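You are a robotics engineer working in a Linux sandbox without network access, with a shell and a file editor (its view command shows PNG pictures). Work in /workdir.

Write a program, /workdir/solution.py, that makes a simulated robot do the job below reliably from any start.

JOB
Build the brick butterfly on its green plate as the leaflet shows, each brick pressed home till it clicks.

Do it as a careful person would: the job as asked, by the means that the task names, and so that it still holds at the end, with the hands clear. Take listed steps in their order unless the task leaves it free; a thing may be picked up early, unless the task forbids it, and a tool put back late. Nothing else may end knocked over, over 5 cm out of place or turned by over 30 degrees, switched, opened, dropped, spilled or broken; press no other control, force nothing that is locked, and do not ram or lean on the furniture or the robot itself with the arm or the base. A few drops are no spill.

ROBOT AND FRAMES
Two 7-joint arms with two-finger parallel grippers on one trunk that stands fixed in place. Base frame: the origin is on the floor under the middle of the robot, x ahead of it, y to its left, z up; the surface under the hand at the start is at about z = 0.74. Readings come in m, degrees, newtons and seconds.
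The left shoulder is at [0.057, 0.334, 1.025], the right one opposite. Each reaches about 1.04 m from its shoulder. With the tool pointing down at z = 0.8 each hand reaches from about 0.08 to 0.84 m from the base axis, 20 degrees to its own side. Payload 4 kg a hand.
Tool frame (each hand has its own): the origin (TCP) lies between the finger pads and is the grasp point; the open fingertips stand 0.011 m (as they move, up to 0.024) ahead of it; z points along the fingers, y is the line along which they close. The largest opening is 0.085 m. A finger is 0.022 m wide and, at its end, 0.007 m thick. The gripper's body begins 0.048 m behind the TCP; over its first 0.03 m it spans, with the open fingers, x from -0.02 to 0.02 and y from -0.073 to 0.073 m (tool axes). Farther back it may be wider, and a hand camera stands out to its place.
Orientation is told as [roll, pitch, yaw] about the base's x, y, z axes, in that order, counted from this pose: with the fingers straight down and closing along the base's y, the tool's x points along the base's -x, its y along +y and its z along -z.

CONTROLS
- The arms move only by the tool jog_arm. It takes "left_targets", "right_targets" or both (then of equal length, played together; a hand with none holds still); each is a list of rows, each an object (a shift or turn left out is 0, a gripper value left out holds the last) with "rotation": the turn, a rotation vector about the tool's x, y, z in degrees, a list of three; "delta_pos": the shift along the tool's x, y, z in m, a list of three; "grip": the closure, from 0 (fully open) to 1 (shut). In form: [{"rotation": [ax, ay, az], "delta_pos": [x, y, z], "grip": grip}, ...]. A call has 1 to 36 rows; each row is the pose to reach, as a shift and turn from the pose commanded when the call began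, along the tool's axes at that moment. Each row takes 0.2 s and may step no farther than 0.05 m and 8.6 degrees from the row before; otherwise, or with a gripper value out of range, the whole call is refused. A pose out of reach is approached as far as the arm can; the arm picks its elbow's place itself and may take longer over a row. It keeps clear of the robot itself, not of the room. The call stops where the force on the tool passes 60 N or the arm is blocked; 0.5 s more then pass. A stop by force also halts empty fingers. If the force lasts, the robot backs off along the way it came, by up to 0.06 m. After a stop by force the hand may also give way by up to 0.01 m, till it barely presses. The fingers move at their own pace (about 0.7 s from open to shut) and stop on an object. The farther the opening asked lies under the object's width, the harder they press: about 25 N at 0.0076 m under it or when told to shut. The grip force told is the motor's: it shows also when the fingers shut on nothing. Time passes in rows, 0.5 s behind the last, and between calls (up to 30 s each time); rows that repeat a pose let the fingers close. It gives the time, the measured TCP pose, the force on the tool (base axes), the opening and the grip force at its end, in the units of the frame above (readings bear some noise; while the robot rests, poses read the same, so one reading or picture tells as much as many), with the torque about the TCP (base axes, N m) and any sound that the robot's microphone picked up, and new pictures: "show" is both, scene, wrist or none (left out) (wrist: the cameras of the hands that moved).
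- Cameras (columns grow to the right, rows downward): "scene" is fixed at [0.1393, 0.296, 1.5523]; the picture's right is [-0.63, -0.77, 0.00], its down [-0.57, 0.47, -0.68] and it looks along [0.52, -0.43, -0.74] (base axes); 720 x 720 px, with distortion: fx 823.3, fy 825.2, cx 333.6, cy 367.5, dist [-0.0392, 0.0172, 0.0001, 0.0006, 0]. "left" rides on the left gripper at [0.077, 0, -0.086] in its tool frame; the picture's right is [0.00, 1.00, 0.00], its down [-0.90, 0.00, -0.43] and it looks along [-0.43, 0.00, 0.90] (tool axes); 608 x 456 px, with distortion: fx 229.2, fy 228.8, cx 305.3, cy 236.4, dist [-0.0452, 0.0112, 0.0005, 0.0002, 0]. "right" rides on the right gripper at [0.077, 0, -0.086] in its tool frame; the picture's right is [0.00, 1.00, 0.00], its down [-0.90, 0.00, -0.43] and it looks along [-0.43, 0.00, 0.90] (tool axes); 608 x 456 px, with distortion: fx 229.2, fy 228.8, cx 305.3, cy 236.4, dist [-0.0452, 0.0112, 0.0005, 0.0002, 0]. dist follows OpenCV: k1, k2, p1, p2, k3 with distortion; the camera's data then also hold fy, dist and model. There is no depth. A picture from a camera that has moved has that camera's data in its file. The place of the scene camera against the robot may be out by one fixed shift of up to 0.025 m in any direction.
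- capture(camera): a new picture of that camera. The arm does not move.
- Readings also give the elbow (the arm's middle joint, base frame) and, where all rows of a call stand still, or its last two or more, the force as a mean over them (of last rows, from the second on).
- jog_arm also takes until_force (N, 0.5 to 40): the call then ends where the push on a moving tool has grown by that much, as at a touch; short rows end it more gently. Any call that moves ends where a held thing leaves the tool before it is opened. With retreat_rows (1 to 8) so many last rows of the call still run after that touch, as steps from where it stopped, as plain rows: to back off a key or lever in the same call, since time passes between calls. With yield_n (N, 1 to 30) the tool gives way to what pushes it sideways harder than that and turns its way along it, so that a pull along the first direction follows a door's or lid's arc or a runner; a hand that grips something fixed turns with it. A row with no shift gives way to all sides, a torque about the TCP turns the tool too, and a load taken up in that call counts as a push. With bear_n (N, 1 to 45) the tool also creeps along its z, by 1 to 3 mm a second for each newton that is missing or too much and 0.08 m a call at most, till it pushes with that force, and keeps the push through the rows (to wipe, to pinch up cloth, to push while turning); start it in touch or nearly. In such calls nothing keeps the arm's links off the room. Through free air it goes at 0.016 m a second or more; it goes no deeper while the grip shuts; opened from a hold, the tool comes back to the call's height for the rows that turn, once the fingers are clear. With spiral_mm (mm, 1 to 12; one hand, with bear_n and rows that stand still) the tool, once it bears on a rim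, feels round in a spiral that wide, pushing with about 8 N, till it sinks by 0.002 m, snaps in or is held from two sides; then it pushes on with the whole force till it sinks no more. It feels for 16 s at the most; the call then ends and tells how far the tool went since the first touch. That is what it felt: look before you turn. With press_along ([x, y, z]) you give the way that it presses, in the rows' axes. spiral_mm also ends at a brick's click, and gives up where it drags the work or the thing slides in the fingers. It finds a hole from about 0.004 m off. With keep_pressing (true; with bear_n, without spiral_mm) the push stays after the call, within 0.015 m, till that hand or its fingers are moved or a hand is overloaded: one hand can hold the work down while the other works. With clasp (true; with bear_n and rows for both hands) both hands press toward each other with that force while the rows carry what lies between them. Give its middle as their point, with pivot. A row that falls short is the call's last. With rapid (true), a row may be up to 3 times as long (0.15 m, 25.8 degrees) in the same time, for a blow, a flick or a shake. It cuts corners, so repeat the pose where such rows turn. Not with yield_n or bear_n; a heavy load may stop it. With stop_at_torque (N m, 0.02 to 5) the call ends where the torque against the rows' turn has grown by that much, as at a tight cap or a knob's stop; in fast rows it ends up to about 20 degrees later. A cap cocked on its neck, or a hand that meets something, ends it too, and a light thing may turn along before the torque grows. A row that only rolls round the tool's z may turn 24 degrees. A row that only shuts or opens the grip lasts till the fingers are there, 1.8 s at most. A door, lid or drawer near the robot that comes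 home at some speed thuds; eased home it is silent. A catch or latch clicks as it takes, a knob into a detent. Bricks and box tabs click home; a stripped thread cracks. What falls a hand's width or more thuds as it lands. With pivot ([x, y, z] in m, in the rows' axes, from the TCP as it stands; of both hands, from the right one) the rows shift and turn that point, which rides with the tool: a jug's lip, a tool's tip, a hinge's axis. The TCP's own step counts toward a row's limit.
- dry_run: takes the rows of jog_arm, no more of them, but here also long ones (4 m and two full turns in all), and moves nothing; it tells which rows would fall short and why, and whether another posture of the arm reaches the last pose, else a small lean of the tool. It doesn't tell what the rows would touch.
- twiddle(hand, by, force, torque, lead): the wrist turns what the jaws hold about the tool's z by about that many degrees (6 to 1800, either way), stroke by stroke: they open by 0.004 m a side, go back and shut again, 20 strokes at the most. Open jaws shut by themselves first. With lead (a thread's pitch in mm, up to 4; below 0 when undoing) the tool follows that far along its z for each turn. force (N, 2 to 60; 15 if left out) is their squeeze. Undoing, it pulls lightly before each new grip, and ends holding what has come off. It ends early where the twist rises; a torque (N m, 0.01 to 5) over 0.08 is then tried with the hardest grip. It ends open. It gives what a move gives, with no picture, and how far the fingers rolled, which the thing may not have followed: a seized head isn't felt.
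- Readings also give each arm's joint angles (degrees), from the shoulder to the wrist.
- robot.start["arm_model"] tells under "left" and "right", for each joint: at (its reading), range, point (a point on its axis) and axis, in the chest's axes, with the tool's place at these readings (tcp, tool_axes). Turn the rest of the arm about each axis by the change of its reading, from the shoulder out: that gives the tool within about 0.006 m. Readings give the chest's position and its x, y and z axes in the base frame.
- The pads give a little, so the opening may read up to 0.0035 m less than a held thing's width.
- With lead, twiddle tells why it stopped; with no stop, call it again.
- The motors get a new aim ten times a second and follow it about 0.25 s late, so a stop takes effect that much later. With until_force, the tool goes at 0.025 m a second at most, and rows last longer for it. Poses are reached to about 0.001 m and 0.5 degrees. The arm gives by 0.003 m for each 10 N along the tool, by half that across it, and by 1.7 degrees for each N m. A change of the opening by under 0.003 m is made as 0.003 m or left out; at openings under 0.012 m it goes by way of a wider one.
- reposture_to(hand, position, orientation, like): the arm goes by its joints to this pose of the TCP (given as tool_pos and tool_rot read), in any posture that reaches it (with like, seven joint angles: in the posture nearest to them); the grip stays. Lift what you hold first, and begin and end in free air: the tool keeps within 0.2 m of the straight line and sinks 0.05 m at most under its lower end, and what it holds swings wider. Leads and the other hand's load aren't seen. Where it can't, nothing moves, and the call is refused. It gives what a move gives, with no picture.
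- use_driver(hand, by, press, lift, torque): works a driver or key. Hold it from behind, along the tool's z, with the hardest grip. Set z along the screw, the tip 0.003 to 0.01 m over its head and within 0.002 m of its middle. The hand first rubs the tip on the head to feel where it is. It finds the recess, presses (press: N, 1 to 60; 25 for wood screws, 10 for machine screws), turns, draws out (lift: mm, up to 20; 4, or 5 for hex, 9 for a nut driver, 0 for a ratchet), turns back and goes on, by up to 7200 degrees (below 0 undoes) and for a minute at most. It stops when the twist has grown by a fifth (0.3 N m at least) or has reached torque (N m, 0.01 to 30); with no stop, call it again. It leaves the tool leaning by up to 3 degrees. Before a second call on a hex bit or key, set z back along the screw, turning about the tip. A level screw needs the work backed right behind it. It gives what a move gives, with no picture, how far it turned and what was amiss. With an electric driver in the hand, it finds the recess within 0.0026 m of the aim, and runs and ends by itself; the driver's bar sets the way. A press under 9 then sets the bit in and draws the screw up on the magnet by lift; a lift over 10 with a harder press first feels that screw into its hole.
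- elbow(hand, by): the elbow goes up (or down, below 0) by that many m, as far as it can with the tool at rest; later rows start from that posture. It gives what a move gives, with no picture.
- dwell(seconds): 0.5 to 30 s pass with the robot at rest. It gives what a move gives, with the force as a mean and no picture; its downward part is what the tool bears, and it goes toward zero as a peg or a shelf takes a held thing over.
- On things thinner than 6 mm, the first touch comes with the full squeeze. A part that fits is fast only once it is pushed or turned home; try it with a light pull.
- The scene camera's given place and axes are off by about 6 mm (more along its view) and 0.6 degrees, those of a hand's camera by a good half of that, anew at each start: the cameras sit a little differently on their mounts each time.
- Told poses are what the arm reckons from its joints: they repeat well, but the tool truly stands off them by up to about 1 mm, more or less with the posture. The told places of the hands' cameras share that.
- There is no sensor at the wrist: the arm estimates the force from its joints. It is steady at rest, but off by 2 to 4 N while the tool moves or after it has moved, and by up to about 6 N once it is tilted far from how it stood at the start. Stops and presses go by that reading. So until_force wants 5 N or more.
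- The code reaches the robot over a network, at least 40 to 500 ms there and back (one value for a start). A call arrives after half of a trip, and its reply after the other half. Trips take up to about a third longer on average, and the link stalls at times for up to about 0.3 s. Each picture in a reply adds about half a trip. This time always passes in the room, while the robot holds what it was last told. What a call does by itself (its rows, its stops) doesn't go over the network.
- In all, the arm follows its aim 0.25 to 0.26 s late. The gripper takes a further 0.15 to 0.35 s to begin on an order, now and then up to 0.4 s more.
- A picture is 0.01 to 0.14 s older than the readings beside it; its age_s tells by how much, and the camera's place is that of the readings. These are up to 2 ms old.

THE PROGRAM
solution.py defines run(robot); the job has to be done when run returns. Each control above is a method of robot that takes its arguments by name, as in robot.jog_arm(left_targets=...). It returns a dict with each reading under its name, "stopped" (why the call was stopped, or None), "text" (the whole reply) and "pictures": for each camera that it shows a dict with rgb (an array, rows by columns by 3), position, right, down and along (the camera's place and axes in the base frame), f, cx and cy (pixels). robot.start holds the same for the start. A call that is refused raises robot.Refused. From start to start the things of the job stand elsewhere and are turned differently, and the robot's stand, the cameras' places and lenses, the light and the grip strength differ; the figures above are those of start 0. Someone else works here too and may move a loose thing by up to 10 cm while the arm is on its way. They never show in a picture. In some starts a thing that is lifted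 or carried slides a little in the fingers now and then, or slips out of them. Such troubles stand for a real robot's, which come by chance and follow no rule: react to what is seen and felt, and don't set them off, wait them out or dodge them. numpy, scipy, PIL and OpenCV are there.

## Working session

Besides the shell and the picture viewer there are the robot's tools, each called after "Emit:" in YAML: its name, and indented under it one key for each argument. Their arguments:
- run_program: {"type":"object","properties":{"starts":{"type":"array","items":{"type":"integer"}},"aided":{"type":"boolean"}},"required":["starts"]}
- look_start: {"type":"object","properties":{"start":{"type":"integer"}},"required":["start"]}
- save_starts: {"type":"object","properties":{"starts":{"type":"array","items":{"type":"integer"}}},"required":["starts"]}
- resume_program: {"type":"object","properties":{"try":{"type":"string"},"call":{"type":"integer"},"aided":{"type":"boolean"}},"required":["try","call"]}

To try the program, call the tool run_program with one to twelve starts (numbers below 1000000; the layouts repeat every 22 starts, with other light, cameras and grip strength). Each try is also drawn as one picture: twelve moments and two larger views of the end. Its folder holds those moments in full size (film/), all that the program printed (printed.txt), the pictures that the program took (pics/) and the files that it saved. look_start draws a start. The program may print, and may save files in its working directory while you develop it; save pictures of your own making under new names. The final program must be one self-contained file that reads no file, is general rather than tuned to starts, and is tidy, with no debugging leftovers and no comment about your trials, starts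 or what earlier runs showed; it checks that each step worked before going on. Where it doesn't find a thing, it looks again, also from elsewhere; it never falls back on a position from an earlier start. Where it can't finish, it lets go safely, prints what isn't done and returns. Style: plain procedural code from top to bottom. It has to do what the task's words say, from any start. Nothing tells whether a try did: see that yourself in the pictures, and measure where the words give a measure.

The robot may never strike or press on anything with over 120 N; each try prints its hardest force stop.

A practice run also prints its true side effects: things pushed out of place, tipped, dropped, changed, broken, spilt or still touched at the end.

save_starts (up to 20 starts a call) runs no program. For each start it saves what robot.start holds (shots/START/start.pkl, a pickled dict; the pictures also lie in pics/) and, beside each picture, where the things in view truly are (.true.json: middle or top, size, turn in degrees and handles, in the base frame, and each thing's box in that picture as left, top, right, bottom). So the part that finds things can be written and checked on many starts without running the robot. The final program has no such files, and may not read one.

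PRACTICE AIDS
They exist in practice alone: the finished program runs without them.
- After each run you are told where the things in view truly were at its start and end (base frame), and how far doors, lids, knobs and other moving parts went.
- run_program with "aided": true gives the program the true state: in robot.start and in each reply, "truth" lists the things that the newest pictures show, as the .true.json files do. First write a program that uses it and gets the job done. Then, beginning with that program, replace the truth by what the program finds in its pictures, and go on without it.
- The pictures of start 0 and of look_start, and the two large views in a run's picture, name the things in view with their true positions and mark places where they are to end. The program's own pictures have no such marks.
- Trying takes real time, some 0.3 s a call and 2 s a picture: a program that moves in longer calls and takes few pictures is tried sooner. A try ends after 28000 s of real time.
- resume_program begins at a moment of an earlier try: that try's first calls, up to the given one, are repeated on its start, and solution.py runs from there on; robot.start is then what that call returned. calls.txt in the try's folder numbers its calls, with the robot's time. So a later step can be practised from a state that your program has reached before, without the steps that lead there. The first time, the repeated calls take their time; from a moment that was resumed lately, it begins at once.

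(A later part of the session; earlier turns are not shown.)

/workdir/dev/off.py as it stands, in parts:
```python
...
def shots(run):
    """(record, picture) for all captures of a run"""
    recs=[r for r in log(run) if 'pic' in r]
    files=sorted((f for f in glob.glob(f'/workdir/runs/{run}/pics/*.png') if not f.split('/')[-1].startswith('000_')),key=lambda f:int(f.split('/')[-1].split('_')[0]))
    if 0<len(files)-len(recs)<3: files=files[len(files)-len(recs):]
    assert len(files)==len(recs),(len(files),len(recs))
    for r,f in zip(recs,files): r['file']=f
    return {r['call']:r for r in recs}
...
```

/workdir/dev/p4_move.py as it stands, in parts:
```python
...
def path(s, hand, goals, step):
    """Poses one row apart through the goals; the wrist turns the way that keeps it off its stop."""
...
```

```bash
cd /workdir; sed -n '/^def build_one/,$p' solution.py | head -5; tail -230 solution.py
```

```text
def pushing(s, hand, pose, force):
    """What to ask of the arm for a push straight down at a pose: under load it gives way up and a little outward."""
    outward = (pose[:2, 3] - s.shoulder[hand][:2]) / radius(s, hand, pose[:3, 3])
    return frame(-GIVE * force * np.r_[0.19 * outward, 1]) @ pose


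def press(s, hand, pose, kind, clicks):
    """Press down at a pose, harder and harder till so many bricks are home, then ease off along the same line.
    A held brick that doesn't begin to sink is off its studs, and isn't forced. Returns the height reached."""
    for stage, force in enumerate(PUSHES[kind]):
        unstopped = move(s, hand, pushing(s, hand, raised(pose, 0.003), force + 5), step=0.002, rest=2, until_force=40)
        height = tool(s, hand)[2, 3] - pose[2, 3]
        highest = 0.0027 if s.held is not None and stage >= 2 else 0.006
        if stage > 0 and s.clicks >= clicks or not unstopped or not -0.0015 < height < highest:
            break
    if unstopped:
        move(s, hand, raised(pose, height), step=0.003, until_force=40)
    return height


def top_pose(s, place, heading):
    """Where the shut fingertips bear on the middle of a brick: on its studs, or on a slope's ridge beside them."""
    T, point = s.plate @ place.T, stud_tops(place.kind).mean(0)
    if place.kind == "slope":
        lengthwise = abs(np.cos(np.radians(heading - yaw_of(T)))) > 0.7
        point = np.array([(FINGER_HALF_WIDTH if lengthwise else 0.007) - 0.0023, 0, BODY])
    return hand_pose(*apply(T, point)[:2], s.table + place.T[2, 3] + point[2] + fingertip(0), heading)


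def press_top(s, place, heading, clicks):
    """Press on a brick that stands on its place with the shut fingers. Returns how high above its seat it stands."""
    hand = s.builder
    above = raised(top_pose(s, place, heading), 0.014)
    move(s, hand, raised(s.aim[hand], max(0, above[2, 3] - s.aim[hand][2, 3])), above, step=0.006)
    see_plate(s, look(s, hand), [(place.kind, s.plate @ place.T)])
    top = top_pose(s, place, heading)
    move(s, hand, raised(top, 0.012), opening=0, rest=5)
    height = press(s, hand, top, place.kind, clicks)
    move(s, hand, raised(top, 0.014), step=0.005)
    return height


def let_go(s, held):
    """Open the fingers only so far that their backs keep clear of the neighbouring bricks."""
    set_fingers(s, held.hand, held.width + 0.004)
    s.held = None


def take_again(s, place, held, height):
    """Grip the brick that stands so high above its seat."""
    G = raised(seat_pose(s, place, held), height)
    move(s, held.hand, raised(G, s.aim[held.hand][2, 3] - G[2, 3]), opening=held.width + 0.005, rest=5)
    sink(s, held.hand, G[2, 3])
    set_fingers(s, held.hand, 0)
    s.held = held


def lift_off(s, place, held):
    """Lift a brick that hasn't gone home, and look again. If it takes the plate along, set both down as they were."""
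    hand, z = held.hand, tool(s, held.hand)[2, 3]
    on_studs = z < seat_pose(s, place, held)[2, 3] + 0.006
    lift(s, hand, z + 0.006 - s.aim[hand][2, 3], step=0.003)
    amiss = sight(s, place, held)
    return "wedged" if amiss == "moved" and on_studs and sink(s, hand, z, step=0.002) < 0.002 else amiss


def finish(s, place, held, clicks):
    """Let go of a brick on its studs. Unless it has clicked, press on its top, and take it off if that doesn't do.
    Returns "home", or else what is amiss, if anything."""
    for _ in range(4):
        let_go(s, held)
        height = 0 if s.clicks >= clicks else press_top(s, place, heading_of(s.aim[held.hand]), clicks)
        if s.clicks >= clicks or height < 0.0015:
            return "home"
        take_again(s, place, held, height)
        amiss = lift_off(s, place, held)
        if amiss != "wedged":
            return amiss
    raise Stuck("a brick is wedged on the studs")


def press_home(s, place, held):
    """Set the held brick on its place, press it home and let go. Returns "home", or else what was amiss."""
    hand, held.seen, clicks = held.hand, held.T, s.clicks + 1
    choose_turn(s, place, held)
    above = max(model_height(s) - place.T[2, 3], STUD_HEIGHT) + 0.008
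    hover = STUD_HEIGHT + 0.004 + (BODY if place.grip == "studs" else 0)
    travel(s, hand, seat_pose(s, place, held, standoff(s, place) + (0, 0, above)))
    outcome = sight(s, place, held)
    for attempt, (dx, dy) in enumerate(np.array(SEARCH) / 1000):
        if outcome:
            return outcome
        goal = seat_pose(s, place, held, standoff(s, place) + (0, 0, hover))
        move(s, hand, raised(goal, max(0, s.aim[hand][2, 3] - goal[2, 3])))
        if s.aim[hand][2, 3] > goal[2, 3] + 0.001 and sink(s, hand, goal[2, 3]) > 0.002:
            lift(s, hand, 0.01)
            outcome = sight(s, place, held)
            continue
        outcome = sight(s, place, held)
        if outcome:
            return outcome
        seat = seat_pose(s, place, held) @ frame((dx, dy, 0))
        move(s, hand, raised(seat, hover - 0.001))
        height = sink(s, hand, seat[2, 3] + 0.002, step=0.002) + 0.002
        if height < 0.006:
            height = press(s, hand, seat, place.kind, clicks)
        needs_more = attempt == 4 and height < 0.0045 and place.kind != "round"
        if s.clicks < clicks and height > 0.002 and not needs_more:
            if height < 0.01:  # it stands on the studs, which tells how deep it sits in the fingers
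                held.T = frame((0, 0, height - STUD_HEIGHT)) @ held.T
            outcome = lift_off(s, place, held)
            if outcome != "wedged":
                continue
        outcome = finish(s, place, held, clicks)
    return outcome or "no click"


def uncovered(s, place):
    """Whether no other brick sits on this one's studs."""
    tops = apply(place.T, stud_tops(place.kind))
    for other in s.built:
        underside = (*np.array(STUDS[other.kind]) * PITCH / 2, 0.005)
        if np.all(np.abs(apply(inv(other.T), tops)) < underside, axis=1).any():
            return False
    return True


def press_again(s):
    """While fewer bricks have clicked home than are built in, press on the upper ones, the latest first."""
    latest = s.built[-1].T[:3, 3]
    for place in sorted(s.built, key=lambda place: norm(place.T[:3, 3] - latest)):
        if s.clicks >= len(s.built) or not uncovered(s, place):
            continue
        tops = [top_pose(s, place, yaw_of(s.plate) + more) for more in (0, 90, 180, 270)]
        tops = [top for top in tops if clearance(s, obstacles(s), raised(top, 0.006), 0.016) > 0]
        if tops:
            top = min(tops, key=lambda top: strain(s, s.builder, top))
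            travel(s, s.builder, raised(top, 0.014), opening=0.016)
            press_top(s, place, heading_of(top), len(s.built))
            look_at_model(s)


def look_at_model(s):
    lift(s, s.builder, 0.03, step=0.006)
    if overview(s, s.plate[:2, 3], yaw_of(s.plate)) is None:
        resurvey(s)


def set_brick(s, place):
    """Build the held brick in and check it, or else put it back on the table. Returns whether it is built in."""
    shortfall, before = len(s.built) - s.clicks, s.plate[:2, 3]
    outcome = press_home(s, place, s.held)
    if outcome == "home":
        s.built.append(place)
        look_at_model(s)
        if len(s.built) - s.clicks > shortfall:
            press_again(s)
    elif outcome == "lost":
        note_loss(s)
    else:
        lift(s, s.builder, 0.03)
        if outcome == "moved":
            overview(s, before, yaw_of(s.plate))
            s.stale = True
        put_down(s)
        if outcome == "moved" and norm(s.plate[:2, 3] - before) < 0.01:
            slide_plate(s, np.zeros(2))
    return outcome == "home"


def add_brick(s, place):
    s.searches = 0
    for _ in range(60):
        if s.stale:
            resurvey(s)
        elif plate_ready(s) and fetch(s, place) and set_brick(s, place):
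            return
    raise Stuck("a brick couldn't be picked up or didn't go home")


def prepare(s):
    """Find everything, and measure the table's height and the camera's mount."""
    for _ in range(3):
        resurvey(s)
        hand, spot = s.builder, free_spots(s, 0.02, s.plate[:2, 3])[0]
        touch = hand_pose(*spot + (0, 0, fingertip(0)), bearing(s, hand, spot))
        travel(s, hand, raised(touch, 0.035), opening=0)
        height = sink(s, hand, touch[2, 3], past=0.01, step=0.002)
        lift(s, hand, 0.04)
        if abs(height) < 0.005:
            s.table += height
            s.plate = level(s, s.plate)
            if calibrate(s, hand):
                return
    raise Stuck("the table and the plate couldn't be measured")


def withdraw(s):
    """Lower whatever is still held till it bears on something, let go, and take the hand away."""
    if s.held is not None:
        sink(s, s.held.hand, s.table + fingertip(0) + 0.003)
        set_fingers(s, s.held.hand, s.held.opening)
        s.held = None
    park(s, s.working)


def run(robot):
    arms = robot.start["arm_model"]
    s = SimpleNamespace(robot=robot, reading=robot.start, table=TABLE, plate=None, builder=None, working=None,
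                        held=None, lost=None, built=[], loose=[], doubts=[], calibrated=[], balance={},
                        surveys=0, searches=0, stale=False, clicks=0, span=(-0.5, 0.3), wall=-1.0)
    s.shoulder = {hand: np.add(robot.start["chest position"], arms[hand]["point"][1]) for hand in ("left", "right")}
    s.wrist_sign = {hand: np.sign(arms[hand]["axis"][6][2]) for hand in s.shoulder}
    s.aim = {hand: tool(s, hand) for hand in s.shoulder}
    s.mount = {hand: np.eye(4) for hand in s.shoulder}
    s.places = [SimpleNamespace(colour=LABELS.index(colour), kind=kind, grip=grip,
                                T=flat((4.5 - row) * PITCH, (4.5 - column) * PITCH, PLATE + layer * BODY, yaw))
                for _, colour, kind, column, row, layer, yaw, grip in LEAFLET]
    try:
        park(s, "right")
        prepare(s)
        for place in s.places:
            add_brick(s, place)
        press_again(s)
        print("The butterfly is built." if s.clicks >= len(s.built) else "Not done: a brick hasn't clicked home.")
    except (Stuck, robot.Refused) as reason:
        print(f"Not done: {len(s.places) - len(s.built)} bricks are still missing, because {reason}.")
    withdraw(s)
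```

```bash
cd /workdir; sed -n '1257,1428p;1490,1507p;1550,1560p' solution.py
```

```text
def slipped(s, held):
    return abs(s.reading[held.hand + "_width"] - held.width) > 0.002


def holding(s, held):
    """Whether the fingers still have the brick, if only by its studs."""
    if s.reading["stopped"] or slipped(s, held):
        set_fingers(s, held.hand, 0)
    return s.reading[held.hand + "_width"] > 0.005


def strike_off(s, brick):
    s.loose = [other for other in s.loose if other is not brick]


def grasp(s, brick, grip, T):
    """Go down on a brick that lies at T, shut the fingers and lift it. Returns whether the hand holds it."""
    hand, G = grip.hand, grip.G
    short = sink(s, hand, G[2, 3])
    width = set_fingers(s, hand, 0) if short < 0.003 else 0
    if not grip.width / 2 < width < grip.width + 0.004:
        set_fingers(s, hand, grip.opening)
        lift(s, hand, 0.04)
        s.doubts.append(brick.at)
        brick.T = None
        return False
    strike_off(s, brick)
    s.held = SimpleNamespace(hand=hand, brick=brick, width=width, opening=grip.opening, T=inv(raised(G, short)) @ T)
    s.lost = None if brick is s.lost else s.lost
    lift(s, hand, 0.014)
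    return True


def pick(s, brick, place, heading):
    """Take a brick for that place, after a close look at it from that side. Returns whether the hand holds it."""
    hand = s.builder
    if not inspect(s, hand, brick, heading):
        brick.T = None
    grip = building_grip(s, brick, place, heading) if brick.T is not None and brick.kind == place.kind else None
    if grip is None:
        s.doubts.append(brick.at)
        return False
    G = grip.G
    move(s, hand, raised(G, max(0.03, s.aim[hand][2, 3] - G[2, 3])), raised(G, 0.024), opening=grip.opening, rest=4)
    return grasp(s, brick, grip, flat(*brick.T[:3, 3], heading_of(G)) if brick.kind == "round" else brick.T)


def free_spots(s, size, near, keep_out=()):
    """Places on the table with room for a thing of that radius; first come roomy ones within the builder's reach."""
    spots = floor_grid(np.arange(s.front + 0.035, 0.8, 0.008), np.arange(*s.span, 0.008), s.table).reshape(-1, 3)
    room = cKDTree(np.vstack([obstacles(s)[:, :2], *keep_out])).query(spots[:, :2])[0] - size
    beyond = np.maximum(0, radius(s, s.builder, spots) - (REACH - 0.015))
    cost = (40 * np.maximum(0, 0.022 - room) + 6 * np.maximum(0, 0.035 - room) + 0.5 * (beyond > 0) + 3 * beyond
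            + 0.3 * norm(spots[:, :2] - near, axis=1) + 3 * np.maximum(0, 0.16 - norm(spots - s.plate[:3, 3], axis=1)))
    return [spots[k] for k in np.argsort(cost) if room[k] > 0.006]


def resting_pose(s, held, keep_out):
    """A tool pose that sets the held brick down with room around it, as nearly upright as the hand can lean."""
    hand, points, hull = held.hand, obstacles(s), apply(held.T, hull_points(held.brick.kind))
    solid, wanted = np.vstack([hull, *finger_solids(held.width)[:2]]), upright_lean(held.T) * (abs(held.T[1, 2]) < 0.5)
    size = norm(corners(held.brick.kind)[:, :2], axis=1).max() + 0.01 * held.brick.tipped
    spots = free_spots(s, size, s.aim[hand][:2, 3], keep_out)
    for lean in dict.fromkeys(np.clip(wanted, (-30, -15, 0), (65, 55, 40))):
        for spot in spots[:60] + spots[60::12]:
            for more in (0, 25, -25, 50, -50, 90, -90)[:7 if abs(lean) < 30 else 3]:
                G = hand_pose(0, 0, 0, easy_heading(s, hand, spot, lean) + more, lean)
                G = frame(spot - (*apply(G, middle_of(hull))[:2], apply(G, solid)[:, 2].min())) @ G
                if comfortable(s, hand, G) and clearance(s, points, G, held.opening) > 0.003:
                    return G
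    return None


def note_loss(s):
    lift(s, s.held.hand, 0.03)
    s.lost, s.held, s.stale = s.held.brick, None, True


def put_down(s, keep_out=()):
    """Set the held brick on a free part of the table and let go."""
    held, brick, hand = s.held, s.held.brick, s.held.hand
    for _ in range(4):
        G = resting_pose(s, held, keep_out)
        if G is None:
            break
        travel(s, hand, raised(G, 0.03))
        there = holding(s, held) and norm((s.aim[hand] - G)[:2, 3]) < 0.01
        short = sink(s, hand, G[2, 3], past=0.006 if brick.tipped else 0.001) if there else np.inf
        if not holding(s, held):
            return note_loss(s)
        if short < (0.022 if slipped(s, held) else 0.012):
            unsure = brick.tipped or slipped(s, held)
            note_brick(s, brick, brick.kind, raised(s.aim[hand], G[2, 3] - s.aim[hand][2, 3]) @ held.T)
            brick.T = None if unsure or brick.tipped else brick.T
            s.loose.append(brick)
            set_fingers(s, hand, held.opening)
            s.held = None
            return lift(s, hand, 0.04)
        lift(s, hand, 0.02)
        keep_out, s.stale = [*keep_out, footprint("2x3", G @ held.T)], True
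    raise Stuck("there is no free place on the table")


def ready(s, hand):
    s.stale = s.stale or hand not in s.calibrated and not calibrate(s, hand)
    return not s.stale


def examine(s, brick):
    """Make sure that the brick's kind and pose are known; one that isn't where it was seen is struck off."""
    hand = s.builder if radius(s, s.builder, brick.at) < 0.8 else min(s.shoulder, key=lambda h: radius(s, h, brick.at))
    if brick.T is None and ready(s, hand):
        on_plate = np.abs(apply(inv(s.plate), np.r_[brick.at, 0])[:2]).max() < 5 * PITCH + 0.005
        if (on_plate or not inspect(s, hand, brick, bearing(s, hand, brick.at))) and not study(s, hand, brick):
            strike_off(s, brick)
            s.doubts.append(brick.at)
            s.stale = True
    return brick.T is not None


def ferry(s, brick, keep_out=()):
    """Move a brick to a free place near the building hand, turning it upright. Returns whether a grip was found."""
    grip = moving_grip(s, brick)
    if grip is not None and ready(s, grip.hand):
        above = raised(grip.G, max(0.024, brick.top + 0.032 - grip.G[2, 3]))
        if not travel(s, grip.hand, above, opening=grip.opening):
            s.doubts.append(brick.at)
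        elif grasp(s, brick, grip, brick.T):
            put_down(s, [*keep_out, brick.cells])
    return grip is not None


def shift_aside(s, brick, keep_out=()):
    """Move a brick away, or else the neighbour that keeps the fingers from it."""
    if examine(s, brick) and not ferry(s, brick, keep_out):
        s.doubts.append(brick.at)
        near = [other for other in s.loose if other is not brick and norm(other.at - brick.at) < 0.09]
        for other in sorted(near, key=lambda other: norm(other.at - brick.at)):
            if not examine(s, other) or ferry(s, other, keep_out):
                return
        brick.T = None


def fetch(s, place):
    """Take the next step toward holding a brick as that place needs it. Returns whether the building hand does."""
    bricks = [b for b in s.loose if b.colour == place.colour and b.kind in (None, place.kind)]
    if not bricks:
        s.searches += 1
        if s.searches > 4:
            raise Stuck(f"a {LABELS[place.colour]} brick can't be found")
        s.lost, s.stale = s.lost or SimpleNamespace(colour=place.colour, kind=place.kind), True
        return False
    brick = min(bricks, key=lambda b: radius(s, s.builder, b.at) + doubts(s, b.at))
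    if doubts(s, brick.at) > 12:
        raise Stuck(f"a {LABELS[place.colour]} brick lies where the fingers can't take it")
    if not examine(s, brick) or brick.kind != place.kind:
        return False
    grip = None if brick.tipped or doubts(s, brick.at) % 3 == 2 else building_grip(s, brick, place)
    if grip is None:
        shift_aside(s, brick)
    return grip is not None and pick(s, brick, place, heading_of(grip.G))


def resurvey(s):
    s.stale = False
    if s.surveys > 24 or not any(survey(s) for _ in range(3)):
        raise Stuck("the plate or a brick can't be found")
    if s.lost is not None:
        search_plate(s)


def furthest_place(s, T):
def see_held(view, held):
    """Measure how the brick sits in the fingers. Returns whether it still sits as it was taken."""
    model = visible_edges(view, [(held.brick.kind, held.T)], view.tool)
    if len(model[0]) < 10:
        return False
    shifts = [(x, 0, z) for x in np.arange(-0.005, 0.0051, 0.001) for z in np.arange(-0.004, 0.0041, 0.001)]
    start = best_of(view, model, [view.tool @ frame(v) for v in shifts])
    free, free_share = fit([(view, model)], start, (0.005, 0.0005, 0.005, 0.005, 0.1, 0.01))
    firm, firm_share = fit([(view, model)], view.tool, (0.0015, 0.0005, 0.0002, 0.003, 0.004, 0.008))
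    slide = six(inv(view.tool @ held.T) @ free @ held.T)
    slid = free_share > max(firm_share + 0.2, 0.76) and (abs(slide[2]) > 0.0015 or norm(slide[3:5]) > 0.05)
    held.seen = inv(view.tool) @ (free if slid else firm) @ held.T
    if slid:
        held.T = held.seen
    return not slid and firm_share > (0.15 if held.brick.kind == "round" else 0.3)


def standoff(s, place):
def sight(s, place, held):
    """Measure the plate and the held brick in one picture. Returns what is amiss, if anything."""
    view = look(s, held.hand)
    if not holding(s, held):
        return "lost"
    as_taken = not slipped(s, held) and see_held(view, held)
    if not see_plate(s, view, [(place.kind, view.tool @ held.seen)]):
        return "moved"
    return None if as_taken else "askew"
```

```bash
cd /workdir; cat > dev/before.py <<'E'
"""before.py: the pictures just before each repeated survey of the final batches"""
import glob,os,re,cv2,numpy as np
rows=[]
for d in sorted(glob.glob('/workdir/runs/04[34]_*'),key=lambda d:int(d.split('start')[1])):
    fs=sorted(glob.glob(d+'/pics/*.png'),key=lambda f:int(os.path.basename(f).split('_')[0]))
    s=''.join(os.path.basename(f).split('_')[1][0] for f in fs)
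    for m in list(re.finditer(r'l{4,}',s))[1:]:
        i=m.end()-4
        ims=[]
        for f in fs[i-4:i]:
            im=cv2.resize(cv2.imread(f)[90:456,120:490],(247,244),interpolation=cv2.INTER_AREA)
            cv2.putText(im,d[-3:]+' '+os.path.basename(f)[:-4],(3,16),0,.55,(255,255,255),2);ims.append(im)
        rows.append(np.hstack(ims+[np.zeros((244,10,3),np.uint8)]))
print(len(rows))
rows+=[rows[0]*0]*(-len(rows)%12)
for k in range(0,len(rows),12):
    r=rows[k:k+12]
    cv2.imwrite(f'/workdir/v/b{k//12}.png',np.vstack([np.hstack(r[i:i+2]) for i in range(0,12,2)]))
E
python dev/before.py
```

```text
21
```

View /workdir/v/b0.png

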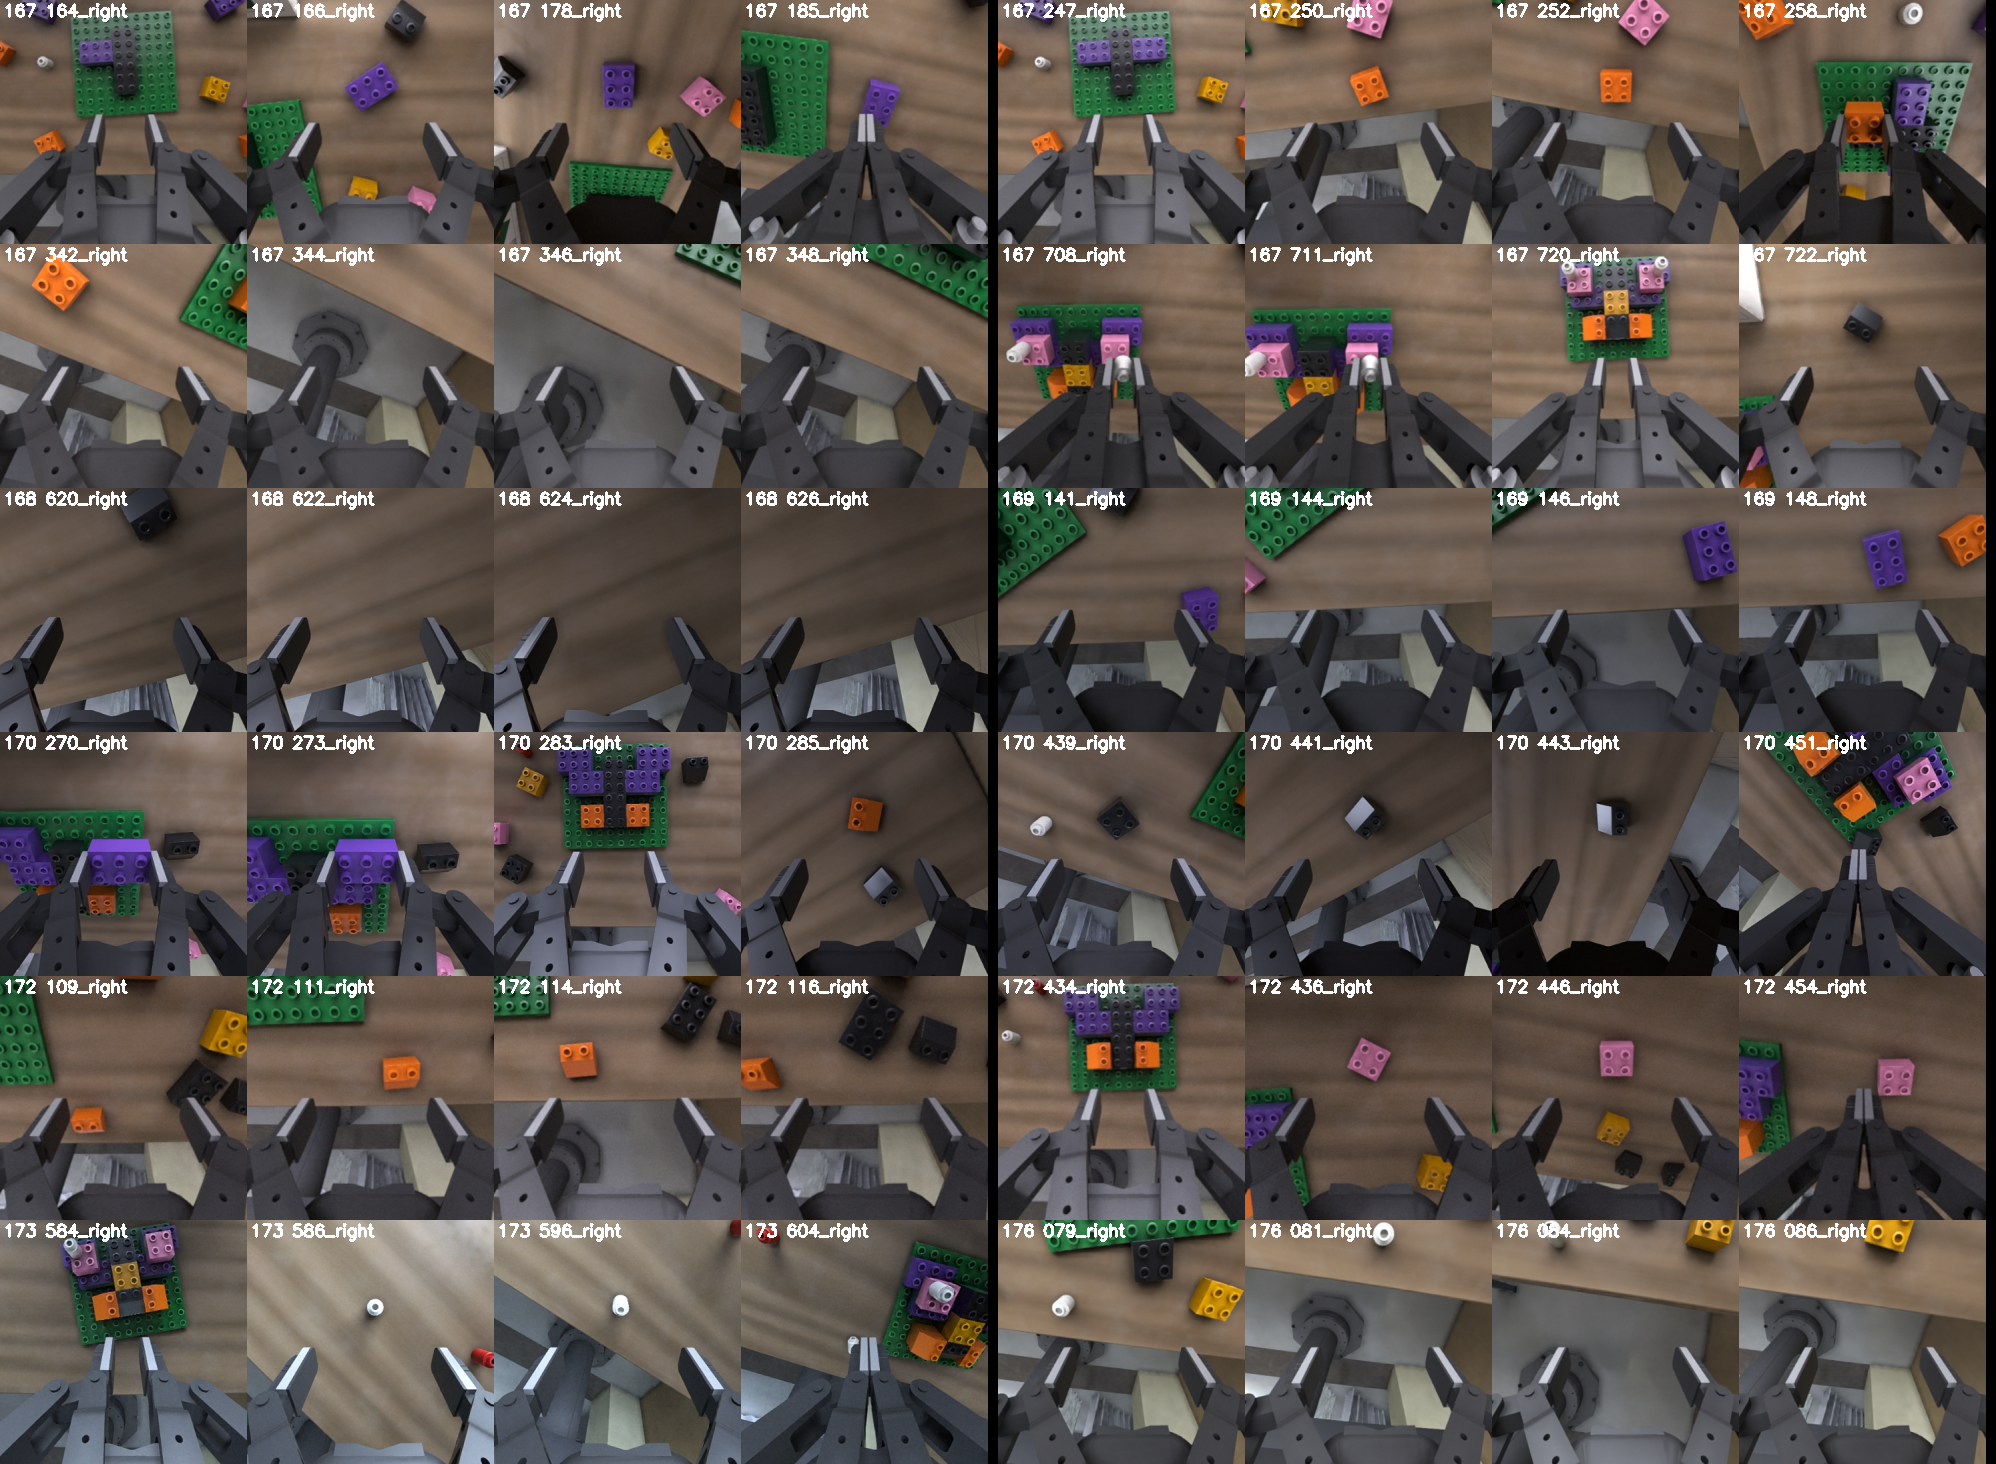

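View /workdir/v/b1.png

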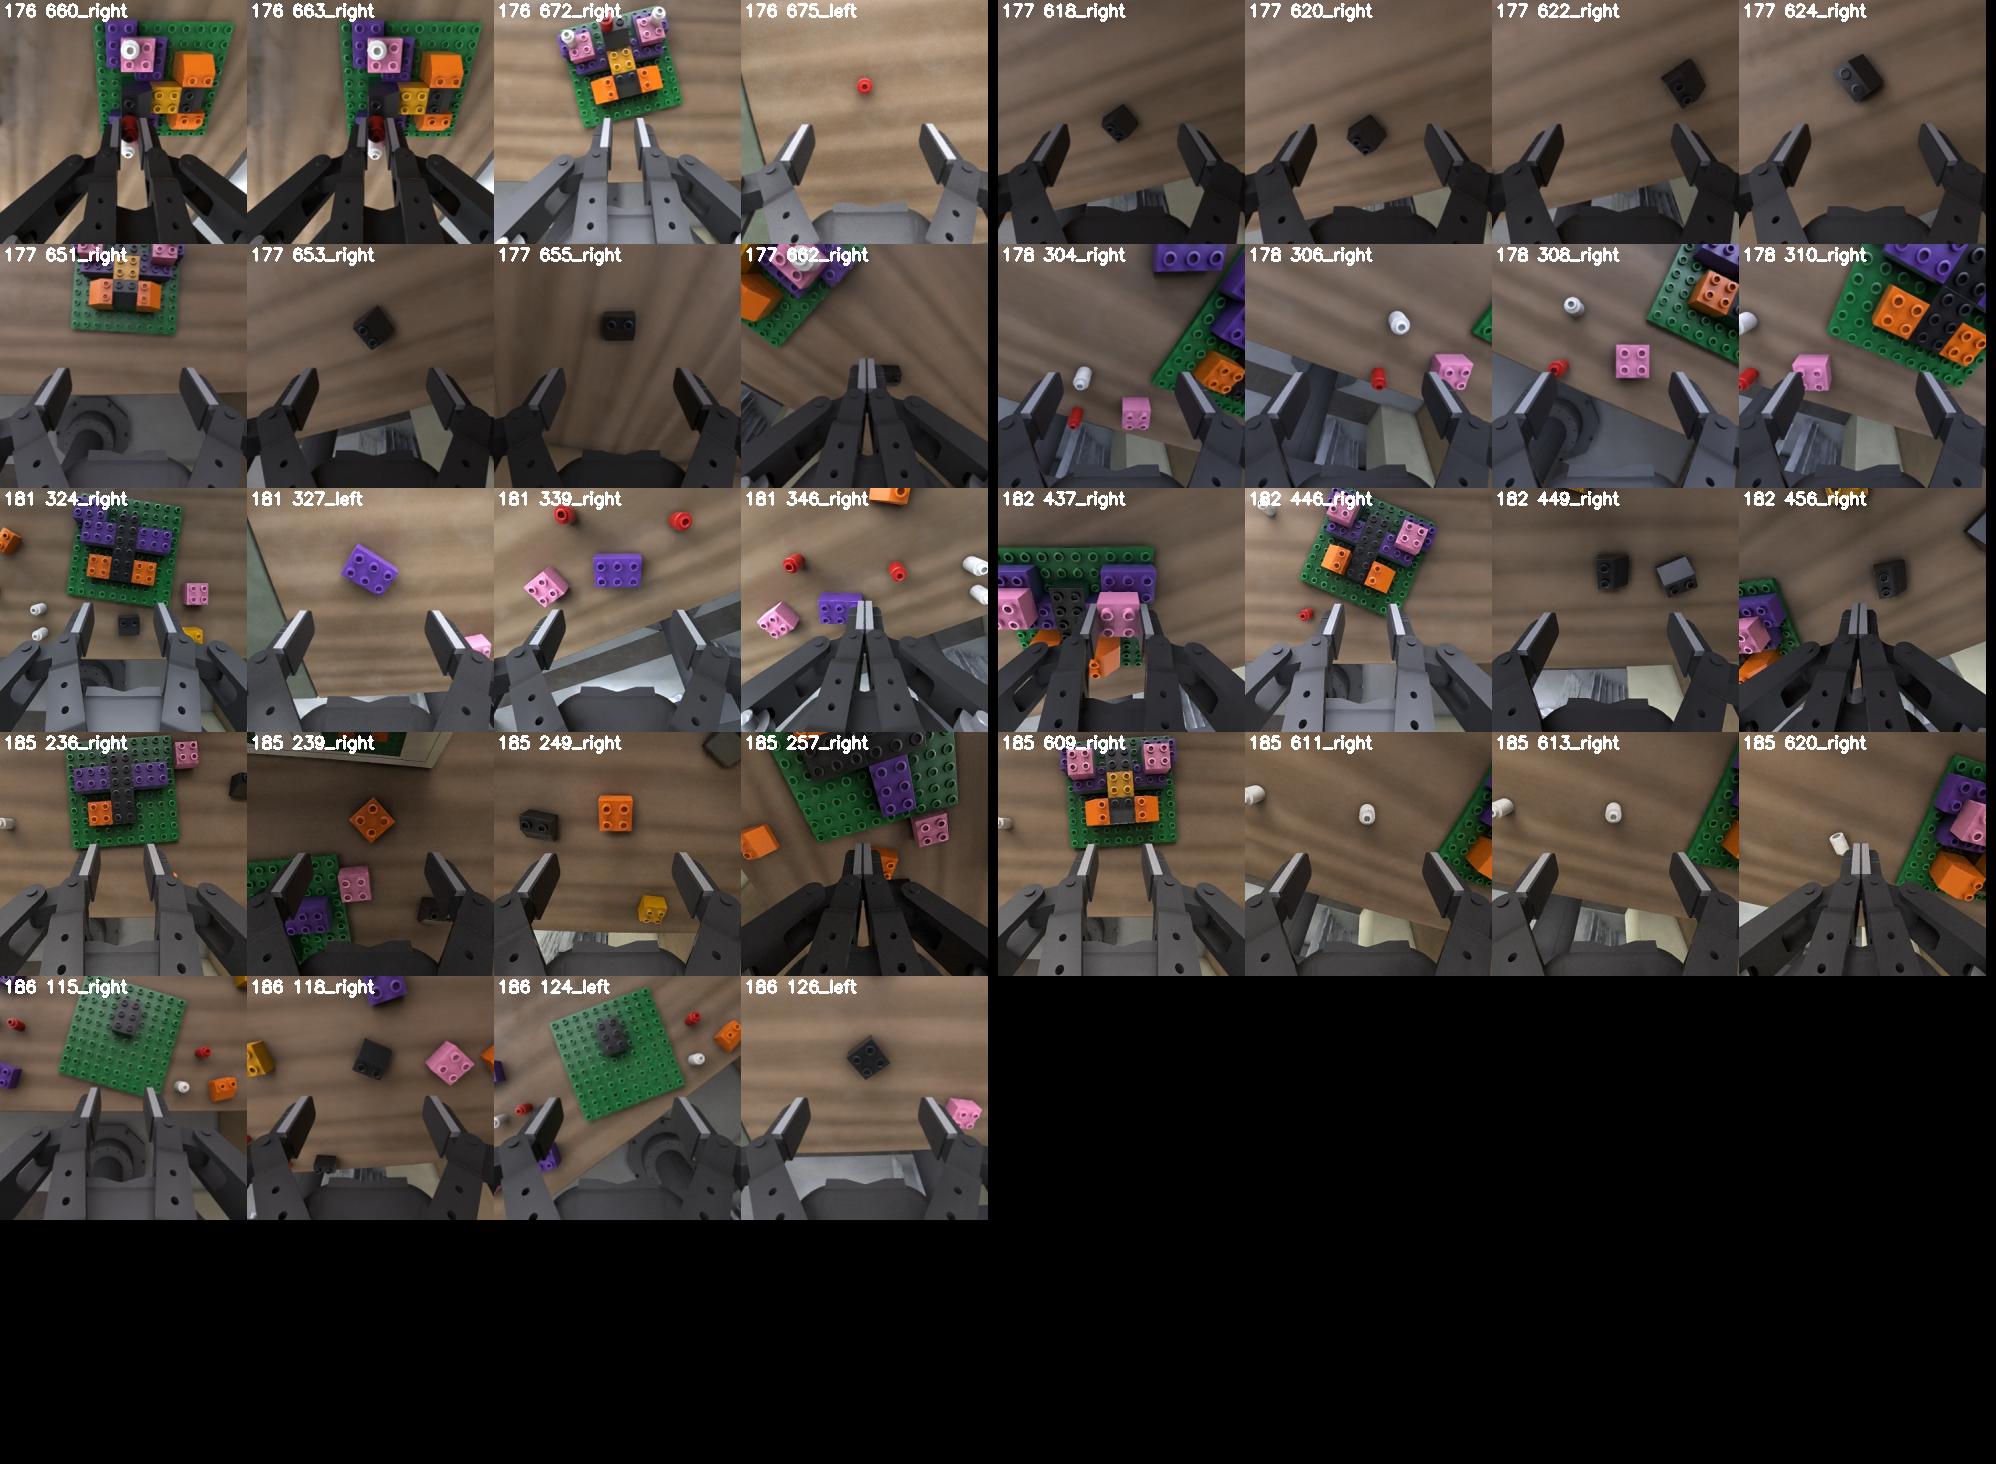

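```bash
cd /workdir; cmp solution.py runs/044_start185/solution.py && cmp solution.py runs/043_start165/solution.py && echo "solution.py is the file that was tried"; cat runs/04[34]_*/printed.txt | sort | uniq -c; grep -nE "open\(|truth|pickle|imread|imwrite|np\.load" solution.py
```

```text
solution.py is the file that was tried
     22 The butterfly is built.
```

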